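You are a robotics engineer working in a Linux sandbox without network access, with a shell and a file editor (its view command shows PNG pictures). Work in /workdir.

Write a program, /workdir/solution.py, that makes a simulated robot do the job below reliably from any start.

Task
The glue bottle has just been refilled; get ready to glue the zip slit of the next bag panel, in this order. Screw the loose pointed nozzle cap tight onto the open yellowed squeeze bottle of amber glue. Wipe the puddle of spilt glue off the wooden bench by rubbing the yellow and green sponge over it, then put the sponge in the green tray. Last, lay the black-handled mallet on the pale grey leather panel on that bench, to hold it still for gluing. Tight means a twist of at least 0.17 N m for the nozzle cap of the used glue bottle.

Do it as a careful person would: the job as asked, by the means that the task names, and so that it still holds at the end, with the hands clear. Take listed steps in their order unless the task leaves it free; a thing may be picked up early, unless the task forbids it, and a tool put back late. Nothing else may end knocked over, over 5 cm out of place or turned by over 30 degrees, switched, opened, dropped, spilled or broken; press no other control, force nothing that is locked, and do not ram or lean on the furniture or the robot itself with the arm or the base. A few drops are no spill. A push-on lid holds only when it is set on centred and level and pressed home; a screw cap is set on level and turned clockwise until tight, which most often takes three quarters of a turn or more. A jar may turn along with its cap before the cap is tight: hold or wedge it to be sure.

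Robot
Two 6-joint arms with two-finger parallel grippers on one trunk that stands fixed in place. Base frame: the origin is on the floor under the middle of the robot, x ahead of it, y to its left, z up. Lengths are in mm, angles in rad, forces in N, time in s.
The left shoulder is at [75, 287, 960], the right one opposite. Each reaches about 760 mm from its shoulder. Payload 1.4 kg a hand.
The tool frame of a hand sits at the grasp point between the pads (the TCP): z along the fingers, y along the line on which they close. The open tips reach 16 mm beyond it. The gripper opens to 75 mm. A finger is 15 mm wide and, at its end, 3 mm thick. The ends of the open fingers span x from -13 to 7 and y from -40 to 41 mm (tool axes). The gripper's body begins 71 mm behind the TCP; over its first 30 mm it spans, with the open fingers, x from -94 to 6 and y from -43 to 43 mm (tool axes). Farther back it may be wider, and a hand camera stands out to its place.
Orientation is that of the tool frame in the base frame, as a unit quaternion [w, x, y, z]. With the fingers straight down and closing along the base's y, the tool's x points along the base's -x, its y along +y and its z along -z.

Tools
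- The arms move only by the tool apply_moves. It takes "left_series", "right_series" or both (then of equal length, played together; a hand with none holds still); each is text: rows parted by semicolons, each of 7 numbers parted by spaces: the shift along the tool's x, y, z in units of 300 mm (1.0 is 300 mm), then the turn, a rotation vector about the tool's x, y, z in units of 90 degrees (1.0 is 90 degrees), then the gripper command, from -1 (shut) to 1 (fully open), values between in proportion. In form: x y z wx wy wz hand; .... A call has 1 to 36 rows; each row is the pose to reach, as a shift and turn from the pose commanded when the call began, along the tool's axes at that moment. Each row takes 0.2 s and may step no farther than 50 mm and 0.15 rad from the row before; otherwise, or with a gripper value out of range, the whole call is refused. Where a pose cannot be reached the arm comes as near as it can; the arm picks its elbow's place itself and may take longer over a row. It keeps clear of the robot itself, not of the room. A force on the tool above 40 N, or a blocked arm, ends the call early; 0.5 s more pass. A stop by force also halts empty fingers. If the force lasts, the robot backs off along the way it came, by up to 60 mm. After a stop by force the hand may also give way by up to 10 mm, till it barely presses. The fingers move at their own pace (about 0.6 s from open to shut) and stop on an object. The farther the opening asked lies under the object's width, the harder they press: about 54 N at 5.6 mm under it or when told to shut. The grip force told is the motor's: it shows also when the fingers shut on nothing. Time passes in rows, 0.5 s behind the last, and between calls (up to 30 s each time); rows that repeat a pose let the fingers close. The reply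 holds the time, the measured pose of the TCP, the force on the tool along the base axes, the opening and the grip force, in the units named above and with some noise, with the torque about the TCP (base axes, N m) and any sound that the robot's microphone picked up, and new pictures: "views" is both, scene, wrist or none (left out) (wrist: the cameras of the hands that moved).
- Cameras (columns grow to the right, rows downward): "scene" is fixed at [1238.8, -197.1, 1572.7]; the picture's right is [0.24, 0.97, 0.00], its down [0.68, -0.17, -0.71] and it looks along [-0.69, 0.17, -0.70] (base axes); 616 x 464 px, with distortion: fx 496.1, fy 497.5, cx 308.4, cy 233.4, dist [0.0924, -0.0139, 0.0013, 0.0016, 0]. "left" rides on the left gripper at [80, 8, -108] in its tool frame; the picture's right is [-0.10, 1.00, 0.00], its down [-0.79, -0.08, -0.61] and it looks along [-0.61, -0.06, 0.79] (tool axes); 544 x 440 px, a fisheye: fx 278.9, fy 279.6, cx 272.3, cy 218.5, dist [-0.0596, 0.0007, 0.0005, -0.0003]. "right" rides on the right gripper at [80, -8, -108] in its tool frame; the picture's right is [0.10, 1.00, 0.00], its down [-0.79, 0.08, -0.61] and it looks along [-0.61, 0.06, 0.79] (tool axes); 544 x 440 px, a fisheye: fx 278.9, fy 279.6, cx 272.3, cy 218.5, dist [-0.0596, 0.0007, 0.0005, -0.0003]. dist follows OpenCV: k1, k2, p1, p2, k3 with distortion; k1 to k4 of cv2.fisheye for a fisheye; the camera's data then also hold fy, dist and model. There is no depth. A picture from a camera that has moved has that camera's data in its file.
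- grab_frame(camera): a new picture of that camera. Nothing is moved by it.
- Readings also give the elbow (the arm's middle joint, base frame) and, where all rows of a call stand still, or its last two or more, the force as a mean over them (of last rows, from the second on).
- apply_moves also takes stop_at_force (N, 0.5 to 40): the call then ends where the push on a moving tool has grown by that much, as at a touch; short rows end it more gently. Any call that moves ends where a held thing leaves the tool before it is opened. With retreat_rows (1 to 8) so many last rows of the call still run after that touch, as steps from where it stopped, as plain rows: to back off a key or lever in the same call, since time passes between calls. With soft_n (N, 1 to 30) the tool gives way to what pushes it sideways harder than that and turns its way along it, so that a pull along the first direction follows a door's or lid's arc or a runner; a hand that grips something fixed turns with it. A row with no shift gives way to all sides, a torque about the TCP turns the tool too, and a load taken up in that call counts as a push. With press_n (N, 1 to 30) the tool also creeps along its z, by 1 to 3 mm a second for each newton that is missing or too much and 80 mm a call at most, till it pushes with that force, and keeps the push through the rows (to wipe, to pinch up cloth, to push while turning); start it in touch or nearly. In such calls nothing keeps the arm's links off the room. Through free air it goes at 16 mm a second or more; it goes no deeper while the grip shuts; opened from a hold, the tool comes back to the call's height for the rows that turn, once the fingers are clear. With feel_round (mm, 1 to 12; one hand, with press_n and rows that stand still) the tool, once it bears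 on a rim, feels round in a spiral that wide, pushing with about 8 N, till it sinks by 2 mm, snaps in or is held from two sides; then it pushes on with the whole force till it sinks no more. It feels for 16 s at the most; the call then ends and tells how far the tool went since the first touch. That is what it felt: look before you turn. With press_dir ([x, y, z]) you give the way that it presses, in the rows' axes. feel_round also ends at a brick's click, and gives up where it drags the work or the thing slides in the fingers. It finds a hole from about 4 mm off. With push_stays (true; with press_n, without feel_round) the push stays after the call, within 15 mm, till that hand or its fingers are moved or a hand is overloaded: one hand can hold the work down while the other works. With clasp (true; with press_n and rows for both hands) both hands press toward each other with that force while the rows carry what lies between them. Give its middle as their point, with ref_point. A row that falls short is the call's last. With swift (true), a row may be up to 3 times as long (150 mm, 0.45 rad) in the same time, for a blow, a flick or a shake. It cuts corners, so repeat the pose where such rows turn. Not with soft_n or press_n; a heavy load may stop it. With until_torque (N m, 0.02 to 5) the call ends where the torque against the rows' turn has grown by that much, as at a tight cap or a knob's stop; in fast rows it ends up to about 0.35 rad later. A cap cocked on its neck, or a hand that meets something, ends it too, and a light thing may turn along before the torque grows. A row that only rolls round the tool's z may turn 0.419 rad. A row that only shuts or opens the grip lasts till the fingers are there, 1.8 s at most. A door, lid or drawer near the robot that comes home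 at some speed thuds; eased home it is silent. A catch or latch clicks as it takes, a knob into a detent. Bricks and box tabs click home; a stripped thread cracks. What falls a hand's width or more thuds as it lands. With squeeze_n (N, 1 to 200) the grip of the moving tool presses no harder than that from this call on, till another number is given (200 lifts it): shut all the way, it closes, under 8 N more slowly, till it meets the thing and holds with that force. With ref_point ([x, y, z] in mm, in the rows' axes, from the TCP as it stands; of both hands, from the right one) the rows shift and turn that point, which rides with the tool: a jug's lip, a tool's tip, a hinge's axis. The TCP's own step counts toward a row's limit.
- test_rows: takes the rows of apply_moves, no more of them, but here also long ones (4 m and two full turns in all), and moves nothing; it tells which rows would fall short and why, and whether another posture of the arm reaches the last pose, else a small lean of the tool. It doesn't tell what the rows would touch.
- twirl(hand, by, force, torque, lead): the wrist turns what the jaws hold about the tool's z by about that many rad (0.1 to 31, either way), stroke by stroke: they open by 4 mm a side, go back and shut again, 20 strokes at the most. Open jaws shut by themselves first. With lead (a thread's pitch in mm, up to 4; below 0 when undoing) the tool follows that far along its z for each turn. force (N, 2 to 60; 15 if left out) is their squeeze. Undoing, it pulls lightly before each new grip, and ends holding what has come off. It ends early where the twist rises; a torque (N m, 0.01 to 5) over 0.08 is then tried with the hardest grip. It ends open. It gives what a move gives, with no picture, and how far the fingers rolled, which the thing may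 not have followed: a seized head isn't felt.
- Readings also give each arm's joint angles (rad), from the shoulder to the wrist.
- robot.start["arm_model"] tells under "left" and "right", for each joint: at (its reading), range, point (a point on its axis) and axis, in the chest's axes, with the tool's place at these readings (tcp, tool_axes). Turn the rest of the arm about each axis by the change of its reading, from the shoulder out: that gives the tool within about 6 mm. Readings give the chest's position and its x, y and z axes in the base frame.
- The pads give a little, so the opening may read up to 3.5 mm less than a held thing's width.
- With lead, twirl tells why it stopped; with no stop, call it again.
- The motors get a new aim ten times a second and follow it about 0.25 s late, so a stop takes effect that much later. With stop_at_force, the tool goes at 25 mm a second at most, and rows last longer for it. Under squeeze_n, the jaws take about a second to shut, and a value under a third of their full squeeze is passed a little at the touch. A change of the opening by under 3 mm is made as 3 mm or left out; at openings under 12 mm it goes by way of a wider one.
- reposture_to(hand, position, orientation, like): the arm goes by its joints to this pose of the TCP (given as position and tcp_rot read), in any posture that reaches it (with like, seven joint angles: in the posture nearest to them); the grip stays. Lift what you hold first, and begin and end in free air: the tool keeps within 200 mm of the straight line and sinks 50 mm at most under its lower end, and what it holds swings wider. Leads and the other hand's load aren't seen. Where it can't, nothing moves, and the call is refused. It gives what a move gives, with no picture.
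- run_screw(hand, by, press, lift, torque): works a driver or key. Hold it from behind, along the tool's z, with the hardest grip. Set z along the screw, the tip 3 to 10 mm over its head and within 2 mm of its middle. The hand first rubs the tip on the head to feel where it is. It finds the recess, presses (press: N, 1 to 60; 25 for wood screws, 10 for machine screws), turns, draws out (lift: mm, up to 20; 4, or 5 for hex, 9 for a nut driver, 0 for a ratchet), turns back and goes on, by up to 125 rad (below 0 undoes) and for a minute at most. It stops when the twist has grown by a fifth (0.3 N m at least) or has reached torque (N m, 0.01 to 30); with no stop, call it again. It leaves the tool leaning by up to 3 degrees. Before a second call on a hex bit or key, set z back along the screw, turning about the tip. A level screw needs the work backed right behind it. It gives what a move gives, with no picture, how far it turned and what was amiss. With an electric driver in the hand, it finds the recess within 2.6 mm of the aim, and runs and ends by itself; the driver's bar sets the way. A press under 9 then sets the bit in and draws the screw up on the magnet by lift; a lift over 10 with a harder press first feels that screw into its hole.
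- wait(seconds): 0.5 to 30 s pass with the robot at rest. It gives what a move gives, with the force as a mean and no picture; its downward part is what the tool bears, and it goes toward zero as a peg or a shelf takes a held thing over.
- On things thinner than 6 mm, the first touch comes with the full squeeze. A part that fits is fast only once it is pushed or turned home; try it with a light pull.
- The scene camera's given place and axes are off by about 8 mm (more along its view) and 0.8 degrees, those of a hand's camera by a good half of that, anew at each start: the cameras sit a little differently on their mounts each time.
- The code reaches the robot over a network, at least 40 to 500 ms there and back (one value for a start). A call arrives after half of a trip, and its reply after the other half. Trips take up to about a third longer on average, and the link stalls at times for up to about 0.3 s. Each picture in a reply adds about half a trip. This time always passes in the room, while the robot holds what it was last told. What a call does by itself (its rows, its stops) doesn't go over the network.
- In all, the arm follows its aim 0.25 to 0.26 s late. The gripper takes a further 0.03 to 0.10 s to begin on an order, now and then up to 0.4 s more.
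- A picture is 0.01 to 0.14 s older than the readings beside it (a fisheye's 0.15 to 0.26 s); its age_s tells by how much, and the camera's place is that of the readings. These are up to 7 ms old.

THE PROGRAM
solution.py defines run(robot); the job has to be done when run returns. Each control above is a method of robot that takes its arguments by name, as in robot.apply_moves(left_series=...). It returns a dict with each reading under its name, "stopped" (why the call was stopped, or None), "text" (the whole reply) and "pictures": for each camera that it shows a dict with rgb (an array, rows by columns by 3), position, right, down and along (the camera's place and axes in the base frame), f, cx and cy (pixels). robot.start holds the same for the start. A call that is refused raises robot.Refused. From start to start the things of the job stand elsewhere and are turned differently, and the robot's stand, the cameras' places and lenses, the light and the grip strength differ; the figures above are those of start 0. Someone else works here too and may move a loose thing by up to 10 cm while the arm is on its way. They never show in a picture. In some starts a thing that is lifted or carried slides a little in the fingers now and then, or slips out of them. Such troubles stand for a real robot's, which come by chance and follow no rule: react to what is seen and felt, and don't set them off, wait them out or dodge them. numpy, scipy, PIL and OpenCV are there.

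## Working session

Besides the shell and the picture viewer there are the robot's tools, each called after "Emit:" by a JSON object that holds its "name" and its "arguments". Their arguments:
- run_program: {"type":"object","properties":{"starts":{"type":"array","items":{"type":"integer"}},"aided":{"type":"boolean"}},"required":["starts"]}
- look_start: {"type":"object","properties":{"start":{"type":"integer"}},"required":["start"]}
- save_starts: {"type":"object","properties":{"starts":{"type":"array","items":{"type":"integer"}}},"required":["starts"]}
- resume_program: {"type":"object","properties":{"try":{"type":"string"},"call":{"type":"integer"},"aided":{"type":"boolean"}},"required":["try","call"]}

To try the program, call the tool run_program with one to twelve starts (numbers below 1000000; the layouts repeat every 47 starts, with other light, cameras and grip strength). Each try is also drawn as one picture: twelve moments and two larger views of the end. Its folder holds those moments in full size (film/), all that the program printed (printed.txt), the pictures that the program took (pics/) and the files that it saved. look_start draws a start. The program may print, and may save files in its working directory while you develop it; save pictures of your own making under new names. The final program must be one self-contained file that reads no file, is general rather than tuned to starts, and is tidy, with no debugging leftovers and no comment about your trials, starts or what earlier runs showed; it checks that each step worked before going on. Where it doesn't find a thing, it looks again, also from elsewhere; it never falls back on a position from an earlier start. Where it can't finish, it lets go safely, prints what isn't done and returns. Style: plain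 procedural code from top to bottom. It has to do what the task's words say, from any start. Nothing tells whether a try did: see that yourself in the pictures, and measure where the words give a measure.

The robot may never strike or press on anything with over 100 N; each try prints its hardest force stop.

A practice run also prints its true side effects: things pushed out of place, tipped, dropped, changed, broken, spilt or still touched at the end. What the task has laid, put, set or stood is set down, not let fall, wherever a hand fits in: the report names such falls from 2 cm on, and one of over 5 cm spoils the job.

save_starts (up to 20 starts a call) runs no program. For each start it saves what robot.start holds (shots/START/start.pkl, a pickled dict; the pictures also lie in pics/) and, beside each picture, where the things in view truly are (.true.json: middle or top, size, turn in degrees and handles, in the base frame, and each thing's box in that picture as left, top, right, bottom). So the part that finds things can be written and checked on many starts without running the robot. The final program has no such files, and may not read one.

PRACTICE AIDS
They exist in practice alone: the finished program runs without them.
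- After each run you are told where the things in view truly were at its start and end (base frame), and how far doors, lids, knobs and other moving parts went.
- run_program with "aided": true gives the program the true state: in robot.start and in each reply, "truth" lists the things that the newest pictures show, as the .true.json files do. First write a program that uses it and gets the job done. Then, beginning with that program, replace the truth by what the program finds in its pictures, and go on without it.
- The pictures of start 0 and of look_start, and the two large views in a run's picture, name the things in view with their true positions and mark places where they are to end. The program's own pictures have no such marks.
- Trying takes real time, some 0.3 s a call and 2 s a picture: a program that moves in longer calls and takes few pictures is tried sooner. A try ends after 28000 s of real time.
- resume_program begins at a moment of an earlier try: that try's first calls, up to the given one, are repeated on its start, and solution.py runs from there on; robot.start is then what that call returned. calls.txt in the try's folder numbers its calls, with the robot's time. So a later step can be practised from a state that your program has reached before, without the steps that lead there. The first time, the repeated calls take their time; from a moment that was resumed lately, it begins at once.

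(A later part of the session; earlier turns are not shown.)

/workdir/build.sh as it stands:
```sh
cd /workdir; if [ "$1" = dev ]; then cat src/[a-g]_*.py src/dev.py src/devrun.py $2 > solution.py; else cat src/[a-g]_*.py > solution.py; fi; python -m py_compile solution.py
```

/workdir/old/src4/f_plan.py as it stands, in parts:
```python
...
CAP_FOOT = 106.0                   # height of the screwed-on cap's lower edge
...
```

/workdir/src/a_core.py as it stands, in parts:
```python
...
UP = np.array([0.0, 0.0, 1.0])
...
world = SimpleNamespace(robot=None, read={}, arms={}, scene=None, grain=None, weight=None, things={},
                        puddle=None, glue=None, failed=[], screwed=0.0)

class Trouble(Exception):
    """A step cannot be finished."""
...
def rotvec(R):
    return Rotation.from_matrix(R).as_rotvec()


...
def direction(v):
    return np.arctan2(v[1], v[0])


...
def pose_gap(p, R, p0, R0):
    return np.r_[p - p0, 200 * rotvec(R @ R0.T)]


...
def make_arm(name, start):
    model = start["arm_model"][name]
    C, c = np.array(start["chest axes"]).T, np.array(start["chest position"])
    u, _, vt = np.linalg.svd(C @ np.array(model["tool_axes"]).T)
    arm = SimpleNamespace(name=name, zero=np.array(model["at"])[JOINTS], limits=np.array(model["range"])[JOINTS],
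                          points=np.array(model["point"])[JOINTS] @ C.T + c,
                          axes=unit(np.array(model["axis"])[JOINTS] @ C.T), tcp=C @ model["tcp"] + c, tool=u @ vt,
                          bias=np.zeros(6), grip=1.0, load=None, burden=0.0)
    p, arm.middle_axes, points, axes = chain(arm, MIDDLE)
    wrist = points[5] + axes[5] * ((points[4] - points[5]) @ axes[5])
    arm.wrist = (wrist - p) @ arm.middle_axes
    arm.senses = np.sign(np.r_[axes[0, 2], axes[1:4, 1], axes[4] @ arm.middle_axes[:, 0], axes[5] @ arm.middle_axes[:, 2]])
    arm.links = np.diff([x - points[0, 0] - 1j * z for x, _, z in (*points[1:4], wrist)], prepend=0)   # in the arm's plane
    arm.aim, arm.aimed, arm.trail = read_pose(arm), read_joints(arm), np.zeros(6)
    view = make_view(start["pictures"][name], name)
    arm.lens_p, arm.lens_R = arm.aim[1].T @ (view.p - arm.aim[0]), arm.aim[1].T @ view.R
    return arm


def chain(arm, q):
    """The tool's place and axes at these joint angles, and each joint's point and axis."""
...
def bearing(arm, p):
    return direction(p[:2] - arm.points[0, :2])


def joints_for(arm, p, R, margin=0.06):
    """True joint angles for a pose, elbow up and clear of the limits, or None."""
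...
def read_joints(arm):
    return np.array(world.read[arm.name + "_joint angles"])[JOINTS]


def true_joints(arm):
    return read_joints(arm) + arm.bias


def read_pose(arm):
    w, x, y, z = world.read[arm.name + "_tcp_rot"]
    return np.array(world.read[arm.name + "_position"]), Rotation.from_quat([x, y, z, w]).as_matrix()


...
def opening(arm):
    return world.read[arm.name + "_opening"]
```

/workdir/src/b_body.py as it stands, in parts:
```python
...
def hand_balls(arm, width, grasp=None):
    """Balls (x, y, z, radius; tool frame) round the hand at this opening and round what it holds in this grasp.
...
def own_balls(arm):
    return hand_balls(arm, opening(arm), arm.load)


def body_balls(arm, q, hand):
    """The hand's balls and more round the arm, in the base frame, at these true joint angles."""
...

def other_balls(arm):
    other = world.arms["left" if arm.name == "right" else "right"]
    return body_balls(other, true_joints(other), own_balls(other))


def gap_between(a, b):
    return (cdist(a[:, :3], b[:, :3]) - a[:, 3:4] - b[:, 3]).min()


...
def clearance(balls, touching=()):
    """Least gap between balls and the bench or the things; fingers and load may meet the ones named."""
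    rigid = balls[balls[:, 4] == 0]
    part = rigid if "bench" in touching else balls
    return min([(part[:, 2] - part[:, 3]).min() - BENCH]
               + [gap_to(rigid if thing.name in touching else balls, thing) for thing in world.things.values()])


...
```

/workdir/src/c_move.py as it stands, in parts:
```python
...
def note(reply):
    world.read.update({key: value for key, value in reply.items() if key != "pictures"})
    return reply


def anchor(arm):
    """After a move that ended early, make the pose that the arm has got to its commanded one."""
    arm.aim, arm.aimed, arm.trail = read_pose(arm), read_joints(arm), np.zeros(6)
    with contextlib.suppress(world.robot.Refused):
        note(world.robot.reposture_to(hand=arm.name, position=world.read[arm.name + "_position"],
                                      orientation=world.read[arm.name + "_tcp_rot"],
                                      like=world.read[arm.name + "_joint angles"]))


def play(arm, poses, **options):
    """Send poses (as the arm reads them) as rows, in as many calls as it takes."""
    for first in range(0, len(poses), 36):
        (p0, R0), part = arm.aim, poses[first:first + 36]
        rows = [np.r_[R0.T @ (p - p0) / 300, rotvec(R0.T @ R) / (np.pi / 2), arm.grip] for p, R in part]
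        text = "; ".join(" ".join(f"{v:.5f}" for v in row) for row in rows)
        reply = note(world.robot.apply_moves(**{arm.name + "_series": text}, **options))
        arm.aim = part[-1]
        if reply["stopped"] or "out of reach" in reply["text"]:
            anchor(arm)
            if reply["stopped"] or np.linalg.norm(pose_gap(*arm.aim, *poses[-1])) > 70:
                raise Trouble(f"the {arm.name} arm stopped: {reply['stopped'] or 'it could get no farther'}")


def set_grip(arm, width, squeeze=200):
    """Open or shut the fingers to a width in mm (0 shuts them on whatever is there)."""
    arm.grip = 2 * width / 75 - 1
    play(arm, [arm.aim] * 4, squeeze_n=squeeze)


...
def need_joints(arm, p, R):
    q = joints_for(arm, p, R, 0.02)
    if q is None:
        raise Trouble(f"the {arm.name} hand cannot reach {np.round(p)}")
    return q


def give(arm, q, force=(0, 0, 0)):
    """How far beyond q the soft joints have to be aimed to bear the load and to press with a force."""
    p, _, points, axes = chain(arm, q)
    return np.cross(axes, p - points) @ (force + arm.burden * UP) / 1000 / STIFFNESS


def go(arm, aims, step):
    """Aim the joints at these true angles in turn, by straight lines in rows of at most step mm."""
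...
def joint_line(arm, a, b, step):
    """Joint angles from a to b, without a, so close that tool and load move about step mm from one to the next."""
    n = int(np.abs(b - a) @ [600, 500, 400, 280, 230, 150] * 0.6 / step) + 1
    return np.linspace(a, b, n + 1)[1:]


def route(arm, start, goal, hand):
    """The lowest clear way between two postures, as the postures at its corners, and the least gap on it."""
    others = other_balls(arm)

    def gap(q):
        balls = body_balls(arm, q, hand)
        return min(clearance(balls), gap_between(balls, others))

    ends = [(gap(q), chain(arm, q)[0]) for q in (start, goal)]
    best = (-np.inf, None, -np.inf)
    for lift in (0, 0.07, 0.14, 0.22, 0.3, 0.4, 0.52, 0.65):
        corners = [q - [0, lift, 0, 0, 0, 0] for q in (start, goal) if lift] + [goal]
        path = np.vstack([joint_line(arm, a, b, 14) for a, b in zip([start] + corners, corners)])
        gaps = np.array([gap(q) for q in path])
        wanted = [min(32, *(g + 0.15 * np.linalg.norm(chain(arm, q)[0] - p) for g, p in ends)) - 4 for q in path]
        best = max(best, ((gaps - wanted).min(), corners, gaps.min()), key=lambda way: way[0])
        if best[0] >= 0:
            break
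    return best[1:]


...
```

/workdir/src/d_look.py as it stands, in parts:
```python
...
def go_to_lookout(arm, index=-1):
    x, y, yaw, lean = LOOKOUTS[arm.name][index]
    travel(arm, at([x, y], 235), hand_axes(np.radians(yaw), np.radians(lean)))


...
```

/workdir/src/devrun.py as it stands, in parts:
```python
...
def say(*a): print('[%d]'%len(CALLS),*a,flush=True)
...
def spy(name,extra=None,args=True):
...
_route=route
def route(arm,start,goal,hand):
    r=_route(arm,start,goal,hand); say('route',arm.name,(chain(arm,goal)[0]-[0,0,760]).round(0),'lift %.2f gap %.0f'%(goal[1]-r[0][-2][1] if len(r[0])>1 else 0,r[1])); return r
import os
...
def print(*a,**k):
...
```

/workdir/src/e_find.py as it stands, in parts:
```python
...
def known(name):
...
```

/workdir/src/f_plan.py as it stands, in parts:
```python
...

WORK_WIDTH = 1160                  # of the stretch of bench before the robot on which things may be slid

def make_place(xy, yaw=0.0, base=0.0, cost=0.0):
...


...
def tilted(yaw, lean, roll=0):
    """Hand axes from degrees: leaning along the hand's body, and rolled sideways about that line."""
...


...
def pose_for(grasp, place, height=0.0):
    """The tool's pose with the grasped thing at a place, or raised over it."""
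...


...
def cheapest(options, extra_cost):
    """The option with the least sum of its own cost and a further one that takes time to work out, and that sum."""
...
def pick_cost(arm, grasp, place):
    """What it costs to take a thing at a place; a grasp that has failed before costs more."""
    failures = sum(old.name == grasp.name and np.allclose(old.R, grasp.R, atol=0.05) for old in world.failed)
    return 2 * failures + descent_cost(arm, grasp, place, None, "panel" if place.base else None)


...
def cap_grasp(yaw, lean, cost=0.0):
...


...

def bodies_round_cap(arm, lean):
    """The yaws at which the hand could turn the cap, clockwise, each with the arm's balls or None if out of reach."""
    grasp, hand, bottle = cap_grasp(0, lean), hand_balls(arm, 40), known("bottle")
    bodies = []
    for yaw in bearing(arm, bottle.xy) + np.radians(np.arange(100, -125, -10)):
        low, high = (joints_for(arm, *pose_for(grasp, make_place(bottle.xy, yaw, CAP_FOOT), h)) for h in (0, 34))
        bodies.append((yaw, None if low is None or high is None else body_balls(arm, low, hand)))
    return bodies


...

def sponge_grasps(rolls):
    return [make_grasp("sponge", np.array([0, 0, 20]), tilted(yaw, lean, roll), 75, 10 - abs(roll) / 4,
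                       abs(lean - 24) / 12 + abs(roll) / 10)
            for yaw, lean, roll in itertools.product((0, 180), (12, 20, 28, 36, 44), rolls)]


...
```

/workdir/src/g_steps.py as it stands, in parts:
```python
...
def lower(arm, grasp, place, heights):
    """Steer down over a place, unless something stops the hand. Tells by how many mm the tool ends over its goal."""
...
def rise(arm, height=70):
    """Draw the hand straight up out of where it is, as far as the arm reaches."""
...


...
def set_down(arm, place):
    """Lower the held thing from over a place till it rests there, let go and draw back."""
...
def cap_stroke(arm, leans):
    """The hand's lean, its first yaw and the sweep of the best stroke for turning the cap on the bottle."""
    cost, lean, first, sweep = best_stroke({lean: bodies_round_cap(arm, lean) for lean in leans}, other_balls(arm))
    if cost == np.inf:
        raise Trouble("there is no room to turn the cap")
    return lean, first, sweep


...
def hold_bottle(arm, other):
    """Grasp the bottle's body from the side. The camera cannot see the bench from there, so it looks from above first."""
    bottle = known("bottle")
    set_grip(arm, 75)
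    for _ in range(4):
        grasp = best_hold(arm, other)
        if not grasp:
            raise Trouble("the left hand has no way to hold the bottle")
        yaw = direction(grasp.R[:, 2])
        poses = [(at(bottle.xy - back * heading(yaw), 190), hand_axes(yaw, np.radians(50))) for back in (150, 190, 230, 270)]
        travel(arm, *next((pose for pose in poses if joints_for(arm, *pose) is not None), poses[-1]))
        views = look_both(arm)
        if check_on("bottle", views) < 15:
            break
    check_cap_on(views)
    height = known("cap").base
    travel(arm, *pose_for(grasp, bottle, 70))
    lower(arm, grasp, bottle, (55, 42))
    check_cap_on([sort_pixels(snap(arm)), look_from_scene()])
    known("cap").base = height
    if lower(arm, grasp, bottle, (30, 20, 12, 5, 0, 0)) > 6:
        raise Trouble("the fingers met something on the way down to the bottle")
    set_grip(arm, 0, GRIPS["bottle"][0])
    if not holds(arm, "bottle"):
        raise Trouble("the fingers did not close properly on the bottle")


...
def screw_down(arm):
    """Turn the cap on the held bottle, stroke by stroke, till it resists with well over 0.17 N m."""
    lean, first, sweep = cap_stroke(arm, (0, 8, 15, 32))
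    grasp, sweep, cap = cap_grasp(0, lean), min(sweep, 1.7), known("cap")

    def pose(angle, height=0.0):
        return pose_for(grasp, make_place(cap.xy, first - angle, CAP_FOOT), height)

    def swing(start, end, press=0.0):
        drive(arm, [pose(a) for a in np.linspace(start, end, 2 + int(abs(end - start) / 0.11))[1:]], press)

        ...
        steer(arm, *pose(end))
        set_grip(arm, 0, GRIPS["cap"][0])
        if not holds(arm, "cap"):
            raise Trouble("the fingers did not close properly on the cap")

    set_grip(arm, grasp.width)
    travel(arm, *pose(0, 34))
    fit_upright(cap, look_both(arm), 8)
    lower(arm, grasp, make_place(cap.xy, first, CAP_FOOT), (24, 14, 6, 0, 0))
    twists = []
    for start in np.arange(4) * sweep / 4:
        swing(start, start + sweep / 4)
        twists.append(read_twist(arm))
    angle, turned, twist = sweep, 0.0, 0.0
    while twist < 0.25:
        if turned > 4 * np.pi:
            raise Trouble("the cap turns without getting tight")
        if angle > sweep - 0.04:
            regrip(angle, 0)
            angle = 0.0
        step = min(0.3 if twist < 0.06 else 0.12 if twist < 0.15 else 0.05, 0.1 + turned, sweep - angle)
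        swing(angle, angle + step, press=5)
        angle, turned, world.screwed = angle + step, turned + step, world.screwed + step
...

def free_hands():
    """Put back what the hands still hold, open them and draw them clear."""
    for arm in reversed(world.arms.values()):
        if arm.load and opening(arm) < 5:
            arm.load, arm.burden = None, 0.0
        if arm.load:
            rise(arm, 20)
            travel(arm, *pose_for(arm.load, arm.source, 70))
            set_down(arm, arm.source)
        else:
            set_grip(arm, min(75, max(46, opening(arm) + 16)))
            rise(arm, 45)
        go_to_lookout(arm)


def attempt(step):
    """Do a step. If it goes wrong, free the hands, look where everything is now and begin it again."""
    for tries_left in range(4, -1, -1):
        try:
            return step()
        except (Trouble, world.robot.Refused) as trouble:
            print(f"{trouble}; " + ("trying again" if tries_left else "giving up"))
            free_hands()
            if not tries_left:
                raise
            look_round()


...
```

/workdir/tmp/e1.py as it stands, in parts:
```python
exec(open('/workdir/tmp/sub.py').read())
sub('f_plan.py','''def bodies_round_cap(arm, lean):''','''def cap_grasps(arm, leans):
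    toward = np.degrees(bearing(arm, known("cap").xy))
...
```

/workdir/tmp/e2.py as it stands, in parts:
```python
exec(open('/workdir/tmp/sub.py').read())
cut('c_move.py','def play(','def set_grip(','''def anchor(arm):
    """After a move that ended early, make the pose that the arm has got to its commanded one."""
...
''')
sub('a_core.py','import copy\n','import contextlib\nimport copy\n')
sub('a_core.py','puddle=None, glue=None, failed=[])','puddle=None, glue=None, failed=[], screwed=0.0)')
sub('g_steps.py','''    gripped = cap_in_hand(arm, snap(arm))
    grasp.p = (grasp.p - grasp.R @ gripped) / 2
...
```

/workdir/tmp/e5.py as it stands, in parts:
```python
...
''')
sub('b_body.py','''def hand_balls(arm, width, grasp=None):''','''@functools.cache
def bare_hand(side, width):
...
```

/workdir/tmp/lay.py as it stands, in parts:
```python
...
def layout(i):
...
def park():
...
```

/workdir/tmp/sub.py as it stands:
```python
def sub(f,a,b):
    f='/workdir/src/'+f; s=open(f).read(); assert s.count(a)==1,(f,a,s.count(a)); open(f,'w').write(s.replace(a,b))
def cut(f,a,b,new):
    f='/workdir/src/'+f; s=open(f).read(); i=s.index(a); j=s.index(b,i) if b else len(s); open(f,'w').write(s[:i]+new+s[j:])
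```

```bash
cd /workdir && cat > tmp/e3.py <<'E'
exec(open('/workdir/tmp/sub.py').read())
cut('f_plan.py','def bodies_round_cap(','def sponge_grasps(','''def twin_bodies(arm, q, hand, press=0.0):
    """The arm's balls where they truly are, and where the robot's own collision check has them by its commands."""
    return body_balls(arm, q, hand), body_balls(arm, q + give(arm, q, -press * UP) - arm.bias, hand)


def bodies_round_cap(arm, lean):
    """The yaws at which the hand could turn the cap, clockwise, each with the arm's bodies or None if out of reach."""
    grasp, hand, bottle = cap_grasp(0, lean), hand_balls(arm, 40), known("bottle")
    bodies = []
    for yaw in bearing(arm, bottle.xy) + np.radians(np.arange(100, -130, -7.5)):
        low, high = (joints_for(arm, *pose_for(grasp, make_place(bottle.xy, yaw, CAP_FOOT), h)) for h in (0, 34))
        bodies.append((yaw, None if low is None or high is None else twin_bodies(arm, low, hand, 5)))
    return bodies


def best_stroke(bodies_by_lean, others):
    """The cost, the hand's lean, the first yaw and the sweep of the best clockwise stroke beside the other arm."""
    strokes = [(np.inf, 0, 0.0, 0.0)]
    for lean, bodies in bodies_by_lean.items():
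        gaps = [min(gap_between(ours, theirs[theirs[:, 4] == 0]) for ours, theirs in zip(twin, others))
                if twin and gap_between(twin[0], others[0]) > 5 else -np.inf for _, twin in bodies]
        for i, j in itertools.combinations(range(len(bodies)), 2):
            sweep = bodies[i][0] - bodies[j][0]
            if sweep > 0.3:
                cost = abs(lean) / 12 + 2 / sweep + max(0, 14 - min(gaps[i:j + 1])) / 3 + 2 * world.failed.count(lean)
                strokes.append((cost, lean, bodies[i][0], sweep))
    return min(strokes)


def best_hold(left, right):
    """A grasp round the bottle's body, from the side, that leaves the other hand room to turn the cap."""
    bottle = known("bottle")
    bodies = {lean: bodies_round_cap(right, lean) for lean in TURNING_LEANS}
    toward = np.degrees(bearing(left, bottle.xy))
    grasps = [SimpleNamespace(name="bottle", p=[0, 0, 80] - R @ [0, 0, 15], R=R, width=75, cost=abs(skew) / 40)
              for skew in range(-40, 41, 10) for R in [tilted(toward + skew, 78)]]

    def extra_cost(grasp):
        cost = pick_cost(left, grasp, bottle)
        if cost < np.inf:
            q = joints_for(left, *pose_for(grasp, bottle))
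            cost += best_stroke(bodies, twin_bodies(left, q, hand_balls(left, 62)))[0]
        return cost

    return cheapest(grasps, extra_cost)[0]


''')
sub('f_plan.py','''WORK_WIDTH = 1160 ''','''TURNING_LEANS = (-22, -11, 0, 12, 24, 32, 40)      # of the hand that screws the cap down, in degrees
WORK_WIDTH = 1160 ''')
sub('f_plan.py',' + 2 * world.failed.count(lean)','')
E
python tmp/e3.py
cat > tmp/t79.py <<'E'
exec(open('/workdir/tmp/lay.py').read())
BI=[([-0.04,-0.03,0.07,0.04,0.01,0.04],[0.04,-0.01,0,0,0.03,0.02]),([0.05,0,-0.03,-0.05,-0.01,-0.1],[-0.05,0.02,-0.03,0.07,0.01,0.03]),([-0.01,0.02,-0.04,0.04,-0.01,-0.04],[-0.02,0.01,-0.02,0.04,-0.06,-0.05]),([0]*6,[0]*6)]
for i in eval(sys.argv[1]):
    T=layout(i); park(); b=T['bottle']; r=world.arms['right']; l=world.arms['left']
    T['cap'].xy=b.xy; T['cap'].base=106; print(i,b.xy,end=' '); t=time.time()
    for br,bl in BI:
        r.bias=np.array(br,float); l.bias=np.array(bl,float)
        g=best_hold(l,r)
        if g is None: print('NONE',end=' | '); continue
        held=twin_bodies(l,joints_for(l,*pose_for(g,b)),hand_balls(l,62))
        c,lean,first,sw=best_stroke({lean:bodies_round_cap(r,lean) for lean in TURNING_LEANS},held)
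        print('k%+.0f l%d y%.0f s%.0f g%.0f'%(np.degrees(direction(g.R[:,2])-bearing(l,b.xy)),lean,np.degrees(first),np.degrees(sw),14-3*(c-abs(lean)/12-2/sw)),end=' | ')
    print('%.1f'%((time.time()-t)/4),flush=True)
E
python tmp/t79.py "range(0,47,2)" > tmp/a.txt & python tmp/t79.py "range(1,47,2)" > tmp/b.txt; wait; cat tmp/a.txt tmp/b.txt
```

```text
0 [ 550. -141.] k-40 l40 y88 s30 g11 | k-40 l40 y88 s45 g14 | k-30 l40 y88 s37 g-1 | k-40 l40 y88 s60 g6 | 0.2
2 [ 542. -230.] k-30 l12 y-19 s45 g7 | k-40 l40 y86 s45 g13 | k-30 l-11 y-87 s22 g12 | k-10 l12 y11 s52 g5 | 0.2
4 [ 439. -208.] k-10 l-11 y-29 s75 g14 | k-10 l-11 y-44 s60 g14 | k+0 l-11 y-29 s60 g14 | k+0 l0 y-6 s82 g10 | 0.3
6 [ 482. -109.] k-40 l0 y-48 s45 g10 | k-40 l40 y102 s60 g14 | k-10 l-11 y-63 s30 g14 | k-10 l-11 y-63 s30 g14 | 0.2
8 [ 398. -229.] k-0 l-11 y-23 s75 g14 | k-0 l-11 y-16 s83 g14 | k-0 l-11 y-16 s83 g14 | k-0 l-11 y-16 s83 g14 | 0.3
10 [ 549. -225.] k-20 l12 y-11 s37 g6 | k+10 l12 y41 s30 g6 | k+30 l12 y56 s38 g5 | k+0 l12 y26 s52 g4 | 0.2
12 [ 404. -259.] k+0 l-11 y-21 s82 g14 | k+0 l-11 y-13 s90 g14 | k+0 l-11 y-13 s82 g14 | k+0 l-11 y-13 s82 g14 | 0.3
14 [456. -46.] k-20 l-11 y-55 s30 g14 | k-40 l40 y110 s68 g14 | k+0 l-11 y-55 s30 g13 | k+0 l-11 y-62 s22 g14 | 0.2
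16 [ 473. -219.] k-30 l-11 y-54 s60 g14 | k-10 l-11 y-61 s45 g14 | k-20 l-11 y-54 s52 g14 | k+0 l0 y-9 s75 g10 | 0.3
18 [ 405. -124.] k+0 l-11 y-30 s53 g14 | k+0 l-11 y-30 s60 g14 | k+0 l-11 y-15 s75 g14 | k+0 l0 y-8 s75 g11 | 0.3
20 [ 508. -322.] k+0 l0 y-38 s75 g7 | k+0 l0 y-83 s30 g9 | k+0 l0 y-38 s68 g3 | k+0 l0 y-53 s38 g10 | 0.2
22 [ 506. -132.] k-40 l0 y-67 s22 g14 | k-40 l40 y98 s60 g13 | k-20 l-11 y-74 s22 g14 | k-0 l12 y23 s53 g5 | 0.2
24 [ 346. -158.] k+0 l-11 y-31 s60 g14 | k+0 l-11 y-16 s75 g14 | k+0 l-11 y-16 s75 g14 | k+0 l-11 y-16 s83 g14 | 0.3
26 [ 447. -160.] k-20 l-11 y-38 s68 g14 | k+0 l-11 y-53 s45 g13 | k-10 l-11 y-38 s60 g14 | k+0 l0 y-8 s75 g10 | 0.3
28 [ 537. -178.] k-20 l-22 y-88 s23 g14 | k-40 l40 y92 s53 g14 | k+40 l12 y69 s38 g7 | k+0 l12 y24 s53 g5 | 0.2
30 [ 478. -188.] k-30 l-11 y-58 s52 g14 | k-10 l-11 y-65 s37 g12 | k-20 l-11 y-58 s45 g14 | k+0 l0 y-5 s75 g10 | 0.3
32 [ 503. -184.] k-40 l0 y-43 s60 g11 | k+20 l0 y-65 s30 g8 | k-30 l-11 y-65 s37 g14 | k-10 l-11 y-73 s30 g14 | 0.3
34 [ 508. -232.] k-40 l0 y-56 s52 g12 | k+20 l0 y-64 s37 g7 | k-30 l-11 y-71 s37 g14 | k-10 l0 y-49 s53 g7 | 0.3
36 [352. -87.] k+0 l-11 y-36 s45 g14 | k+0 l-11 y-14 s68 g14 | k+10 l-11 y1 s83 g14 | k+10 l-11 y1 s83 g14 | 0.4
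38 [ 434. -238.] k+0 l-11 y-26 s68 g14 | k+0 l-11 y-41 s60 g14 | k+0 l-11 y-18 s75 g14 | k+0 l0 y-11 s75 g11 | 0.3
40 [ 501. -171.] k-40 l0 y-41 s60 g10 | k-40 l40 y94 s52 g14 | k-20 l-11 y-71 s30 g14 | k-10 l-11 y-71 s30 g14 | 0.3
42 [ 385. -204.] k+0 l-11 y-26 s68 g14 | k+0 l-11 y-19 s82 g14 | k+0 l-11 y-19 s75 g14 | k+0 l-11 y-19 s75 g14 | 0.4
44 [ 327. -112.] k+0 l-11 y-37 s45 g14 | k+0 l-11 y-15 s67 g14 | k+0 l-11 y-15 s67 g14 | k+0 l-11 y-15 s75 g14 | 0.3
46 [ 527. -173.] k-20 l-22 y-80 s30 g14 | k-40 l40 y93 s52 g14 | k-30 l-11 y-80 s22 g14 | k+0 l12 y25 s53 g5 | 0.2
1 [ 383. -194.] k+0 l-11 y-32 s60 g14 | k+0 l-11 y-17 s82 g14 | k+0 l-11 y-17 s82 g14 | k+0 l-11 y-17 s75 g14 | 0.3
3 [ 403. -237.] k+0 l-11 y-25 s75 g14 | k+0 l-11 y-17 s83 g14 | k+0 l-11 y-17 s75 g14 | k+0 l-11 y-17 s75 g14 | 0.3
5 [ 454. -116.] k-20 l-11 y-47 s52 g13 | k-0 l-11 y-55 s37 g14 | k-10 l-11 y-47 s45 g14 | k-0 l0 y-2 s82 g9 | 0.3
7 [ 378. -188.] k+0 l-11 y-31 s60 g14 | k+0 l-11 y-16 s82 g14 | k+0 l-11 y-16 s82 g14 | k+0 l-11 y-16 s82 g14 | 0.4
9 [ 475. -159.] k-30 l-11 y-54 s53 g14 | k-0 l-11 y-61 s37 g12 | k-20 l-11 y-54 s45 g14 | k-0 l0 y-1 s83 g9 | 0.3
11 [ 456. -107.] k-30 l-11 y-47 s53 g14 | k+0 l-11 y-54 s37 g14 | k-10 l-11 y-47 s45 g14 | k+0 l0 y-2 s83 g8 | 0.3
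13 [ 389. -231.] k+0 l-11 y-23 s75 g14 | k+0 l-11 y-16 s83 g14 | k+0 l-11 y-16 s83 g14 | k+0 l-11 y-16 s83 g14 | 0.4
15 [ 396. -253.] k+0 l-11 y-27 s75 g14 | k+0 l-11 y-20 s83 g14 | k+0 l-11 y-20 s75 g14 | k+0 l-11 y-20 s75 g14 | 0.4
17 [ 431. -133.] k-10 l-11 y-33 s60 g14 | k+0 l-11 y-41 s52 g14 | k-10 l-11 y-33 s60 g14 | k+0 l0 y-3 s83 g10 | 0.3
19 [ 470. -226.] k-20 l-11 y-47 s60 g14 | k-10 l-11 y-62 s45 g14 | k+0 l-11 y-47 s45 g14 | k+0 l0 y-10 s75 g10 | 0.3
21 [ 447. -188.] k-10 l-11 y-34 s60 g14 | k+0 l-11 y-49 s45 g14 | k-10 l-11 y-34 s60 g14 | k+0 l0 y-11 s75 g11 | 0.3
23 [ 487. -142.] k-40 l0 y-45 s52 g10 | k+0 l-11 y-67 s22 g14 | k-20 l-11 y-60 s37 g14 | k-10 l0 y-45 s52 g7 | 0.3
25 [ 450. -206.] k-20 l-11 y-36 s75 g14 | k-10 l-11 y-51 s52 g14 | k-10 l-11 y-36 s60 g14 | k-0 l0 y-14 s68 g11 | 0.3
27 [ 577. -216.] k-30 l32 y79 s45 g3 | k-30 l40 y79 s37 g11 | k-30 l40 y79 s30 g-2 | k-30 l40 y79 s45 g4 | 0.1
29 [ 516. -208.] k-40 l0 y-61 s37 g13 | k-40 l40 y89 s45 g14 | k-30 l-11 y-76 s30 g14 | k-20 l-11 y-76 s30 g14 | 0.3
31 [ 445. -218.] k+0 l-11 y-30 s60 g14 | k-10 l-11 y-45 s60 g14 | k+0 l-11 y-30 s60 g14 | k+0 l0 y-8 s82 g10 | 0.3
33 [395. -95.] k+0 l-11 y-26 s52 g13 | k+0 l-11 y-26 s60 g14 | k+0 l-11 y-11 s75 g14 | k+0 l-11 y-19 s67 g14 | 0.3
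35 [ 368. -116.] k-0 l-11 y-34 s52 g13 | k-0 l-11 y-12 s75 g14 | k-0 l-11 y-12 s75 g14 | k-0 l-11 y-12 s75 g14 | 0.4
37 [ 489. -105.] k-40 l0 y-56 s37 g11 | k-40 l40 y102 s60 g14 | k-10 l-11 y-63 s30 g14 | k+0 l12 y27 s53 g6 | 0.2
39 [ 346. -126.] k+0 l-11 y-34 s52 g14 | k+0 l-11 y-11 s75 g14 | k+0 l-11 y-11 s75 g14 | k+0 l-11 y-11 s83 g14 | 0.4
41 [ 428. -223.] k+0 l-11 y-23 s68 g14 | k+0 l-11 y-38 s60 g14 | k+0 l-11 y-16 s75 g14 | k-10 l-11 y-23 s82 g14 | 0.3
43 [ 437. -136.] k-10 l-11 y-34 s60 g13 | k-0 l-11 y-49 s45 g14 | k-10 l-11 y-34 s60 g14 | k-0 l0 y-4 s83 g10 | 0.3
45 [ 398. -135.] k+0 l-11 y-31 s52 g14 | k+0 l-11 y-24 s67 g14 | k+0 l-11 y-9 s82 g14 | k+0 l-11 y-9 s82 g14 | 0.3
```

```bash
cd /workdir && cat > tmp/e4.py <<'E'
exec(open('/workdir/tmp/sub.py').read())
cut('c_move.py','def anchor(','def set_grip(','''def anchor(arm):
    """After a move that ended early the commanded pose is in doubt. Set it anew, if the robot can."""
    x, y, z, w = Rotation.from_matrix(arm.aim[1]).as_quat()
    with contextlib.suppress(world.robot.Refused):
        note(world.robot.reposture_to(hand=arm.name, position=arm.aim[0].tolist(), orientation=[w, x, y, z],
                                      like=world.read[arm.name + "_joint angles"]))
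        arm.adrift = False


def play(arm, poses, **options):
    """Send poses (as the arm reads them) as rows, in as many calls as it takes."""
    for first in range(0, len(poses), 36):
        (p0, R0), part = arm.aim, poses[first:first + 36]
        rows = [np.r_[R0.T @ (p - p0) / 300, rotvec(R0.T @ R) / (np.pi / 2), arm.grip] for p, R in part]
        text = "; ".join(" ".join(f"{v:.5f}" for v in row) for row in rows)
        reply = note(world.robot.apply_moves(**{arm.name + "_series": text}, **options))
        arm.aim, early = part[-1], reply["stopped"] or "out of reach" in reply["text"]
        if early:
            arm.aim, arm.aimed, arm.trail, arm.adrift = read_pose(arm), read_joints(arm), np.zeros(6), True
        if arm.adrift:
            anchor(arm)
        if reply["stopped"] or (early and np.linalg.norm(pose_gap(*arm.aim, *poses[-1])) > 70):
            raise Trouble(f"the {arm.name} arm stopped: {reply['stopped'] or 'it could get no farther'}")


''')
sub('a_core.py','grip=1.0, load=None, burden=0.0)','grip=1.0, load=None, burden=0.0, adrift=False)')
cut('c_move.py','def route(',None,'''def route(arm, start, goal):
    """The lowest clear way between two postures, as the postures at its corners."""
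    hand, others = own_balls(arm), other_balls(arm)

    def gap(q):
        balls = body_balls(arm, q, hand)
        return min(clearance(balls), gap_between(balls, others))

    ends = [(gap(q), chain(arm, q)[0]) for q in (start, goal)]
    ways = []
    for lift in (0, 0.07, 0.14, 0.22, 0.3, 0.4, 0.52, 0.65):
        corners = [q - [0, lift, 0, 0, 0, 0] for q in (start, goal) if lift] + [goal]
        path = np.vstack([joint_line(arm, a, b, 14) for a, b in zip([start] + corners, corners)])
        gaps = np.array([gap(q) for q in path])
        wanted = [min(32, *(g + 0.15 * np.linalg.norm(chain(arm, q)[0] - p) for g, p in ends)) - 4 for q in path]
        if gaps.min() > min(2.0, ends[0][0] - 3):
            ways.append(((gaps - wanted).min(), corners))
            if ways[-1][0] >= 0:
                break
    if not ways:
        raise Trouble(f"the {arm.name} hand finds no clear way to {np.round(ends[1][1])}")
    return max(ways, key=lambda way: way[0])[1]


def travel(arm, p, R):
    """Go to a pose by a way that keeps clear of everything."""
    start = true_joints(arm)
    corners = route(arm, start, need_joints(arm, p, R))
    aims = []
    for a, b in zip([start] + corners, corners):
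        aims += [q + give(arm, q) for q in joint_line(arm, a, b, 22 if arm.load else 34)]
        aims += aims[-1:] * 2
    go(arm, aims, 48)
''')
sub('b_body.py','''def other_balls(arm):
    other = world.arms["left" if arm.name == "right" else "right"]
''','''def other_arm(arm):
    return world.arms["left" if arm.name == "right" else "right"]


def other_balls(arm):
    other = other_arm(arm)
''')
sub('g_steps.py','''    cost, lean, first, sweep = best_stroke({lean: bodies_round_cap(arm, lean) for lean in leans}, other_balls(arm))
''','''    other = other_arm(arm)
    cost, lean, first, sweep = best_stroke({lean: bodies_round_cap(arm, lean) for lean in leans},
                                           twin_bodies(other, true_joints(other), own_balls(other)))
''')
sub('g_steps.py','cap_stroke(arm, (0, 8, 15, 32))','cap_stroke(arm, TURNING_LEANS)')
sub('g_steps.py','while twist < 0.25:','while twist < 0.3:')
sub('g_steps.py','''    lower(arm, grasp, make_place(cap.xy, first, CAP_FOOT), (24, 14, 6, 0, 0))
''','''    if lower(arm, grasp, make_place(cap.xy, first, CAP_FOOT), (34, 24, 14, 6, 0, 0)) > 6:
        raise Trouble("the fingers met something on the way down to the cap")
''')
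sub('g_steps.py','''    if lower(arm, grasp, bottle, (30, 20, 12, 5, 0, 0)) > 6:
''','''    world.tried.append(grasp)
    if lower(arm, grasp, bottle, (30, 20, 12, 5, 0, 0)) > 6:
''')
for f in ('a_core.py','f_plan.py','g_steps.py'):
    p='/workdir/src/'+f; s=open(p).read().replace('world.failed','world.tried').replace('failed=[]','tried=[]'); open(p,'w').write(s)
sub('f_plan.py','a grasp that has failed before costs more','a grasp that was tried in vain costs more')
cut('g_steps.py','def free_hands(','def attempt(','''def free_hand(arm):
    """Put back what the hand still holds, open it and draw it clear."""
    if arm.load and opening(arm) < 5:
        arm.load, arm.burden = None, 0.0
    if arm.load:
        rise(arm, 20)
        travel(arm, *pose_for(arm.load, arm.source, 70))
        set_down(arm, arm.source)
    else:
        set_grip(arm, min(75, max(46, opening(arm) + 16)))
        rise(arm, 45)
    go_to_lookout(arm)


def free_hands():
    """Free both hands; one that cannot be freed at once gets more turns after the other."""
    waiting = [world.arms["right"], world.arms["left"]] * 3
    while waiting:
        arm = waiting.pop(0)
        with contextlib.suppress(Trouble, world.robot.Refused):
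            free_hand(arm)
            waiting = [other for other in waiting if other is not arm]


''')
sub('devrun.py','''def route(arm,start,goal,hand):
    r=_route(arm,start,goal,hand); say('route',arm.name,(chain(arm,goal)[0]-[0,0,760]).round(0),'lift %.2f gap %.0f'%(goal[1]-r[0][-2][1] if len(r[0])>1 else 0,r[1])); return r''','''def route(arm,start,goal):
    r=_route(arm,start,goal); say('route',arm.name,(chain(arm,goal)[0]-[0,0,760]).round(0),'lift %.2f'%(goal[1]-r[-2][1] if len(r)>1 else 0)); return r
spy('cap_stroke',None,False); spy('anchor',lambda arm:'adrift %s'%arm.adrift)''')
E
python tmp/e4.py; sh build.sh dev && python - <<'E'
exec(open('/workdir/tmp/lay.py').read())
for i in range(47):
    T=layout(i); park(); r=world.arms['right']
    c=cap_stroke(r,(14,24,32)); print('%d:%d/%.0f'%(i,c[0],np.degrees(c[2])),end=' ')
E
```

```text
0:24/128 1:14/210 2:14/142 3:14/210 4:14/210 5:14/210 6:14/188 7:14/210 8:14/210 9:14/210 10:14/128 11:14/210 12:14/210 13:14/210 14:14/172 15:14/210 16:14/210 17:14/210 18:14/210 19:14/210 20:14/202 21:14/210 22:14/165 23:14/202 24:14/210 25:14/210 26:14/210 27:24/112 28:14/128 29:14/188 30:14/210 31:14/210 32:14/195 33:14/210 34:14/202 35:14/210 36:14/210 37:14/172 38:14/210 39:14/210 40:14/195 41:14/210 42:14/210 43:14/210 44:14/210 45:14/210 46:14/150 
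```

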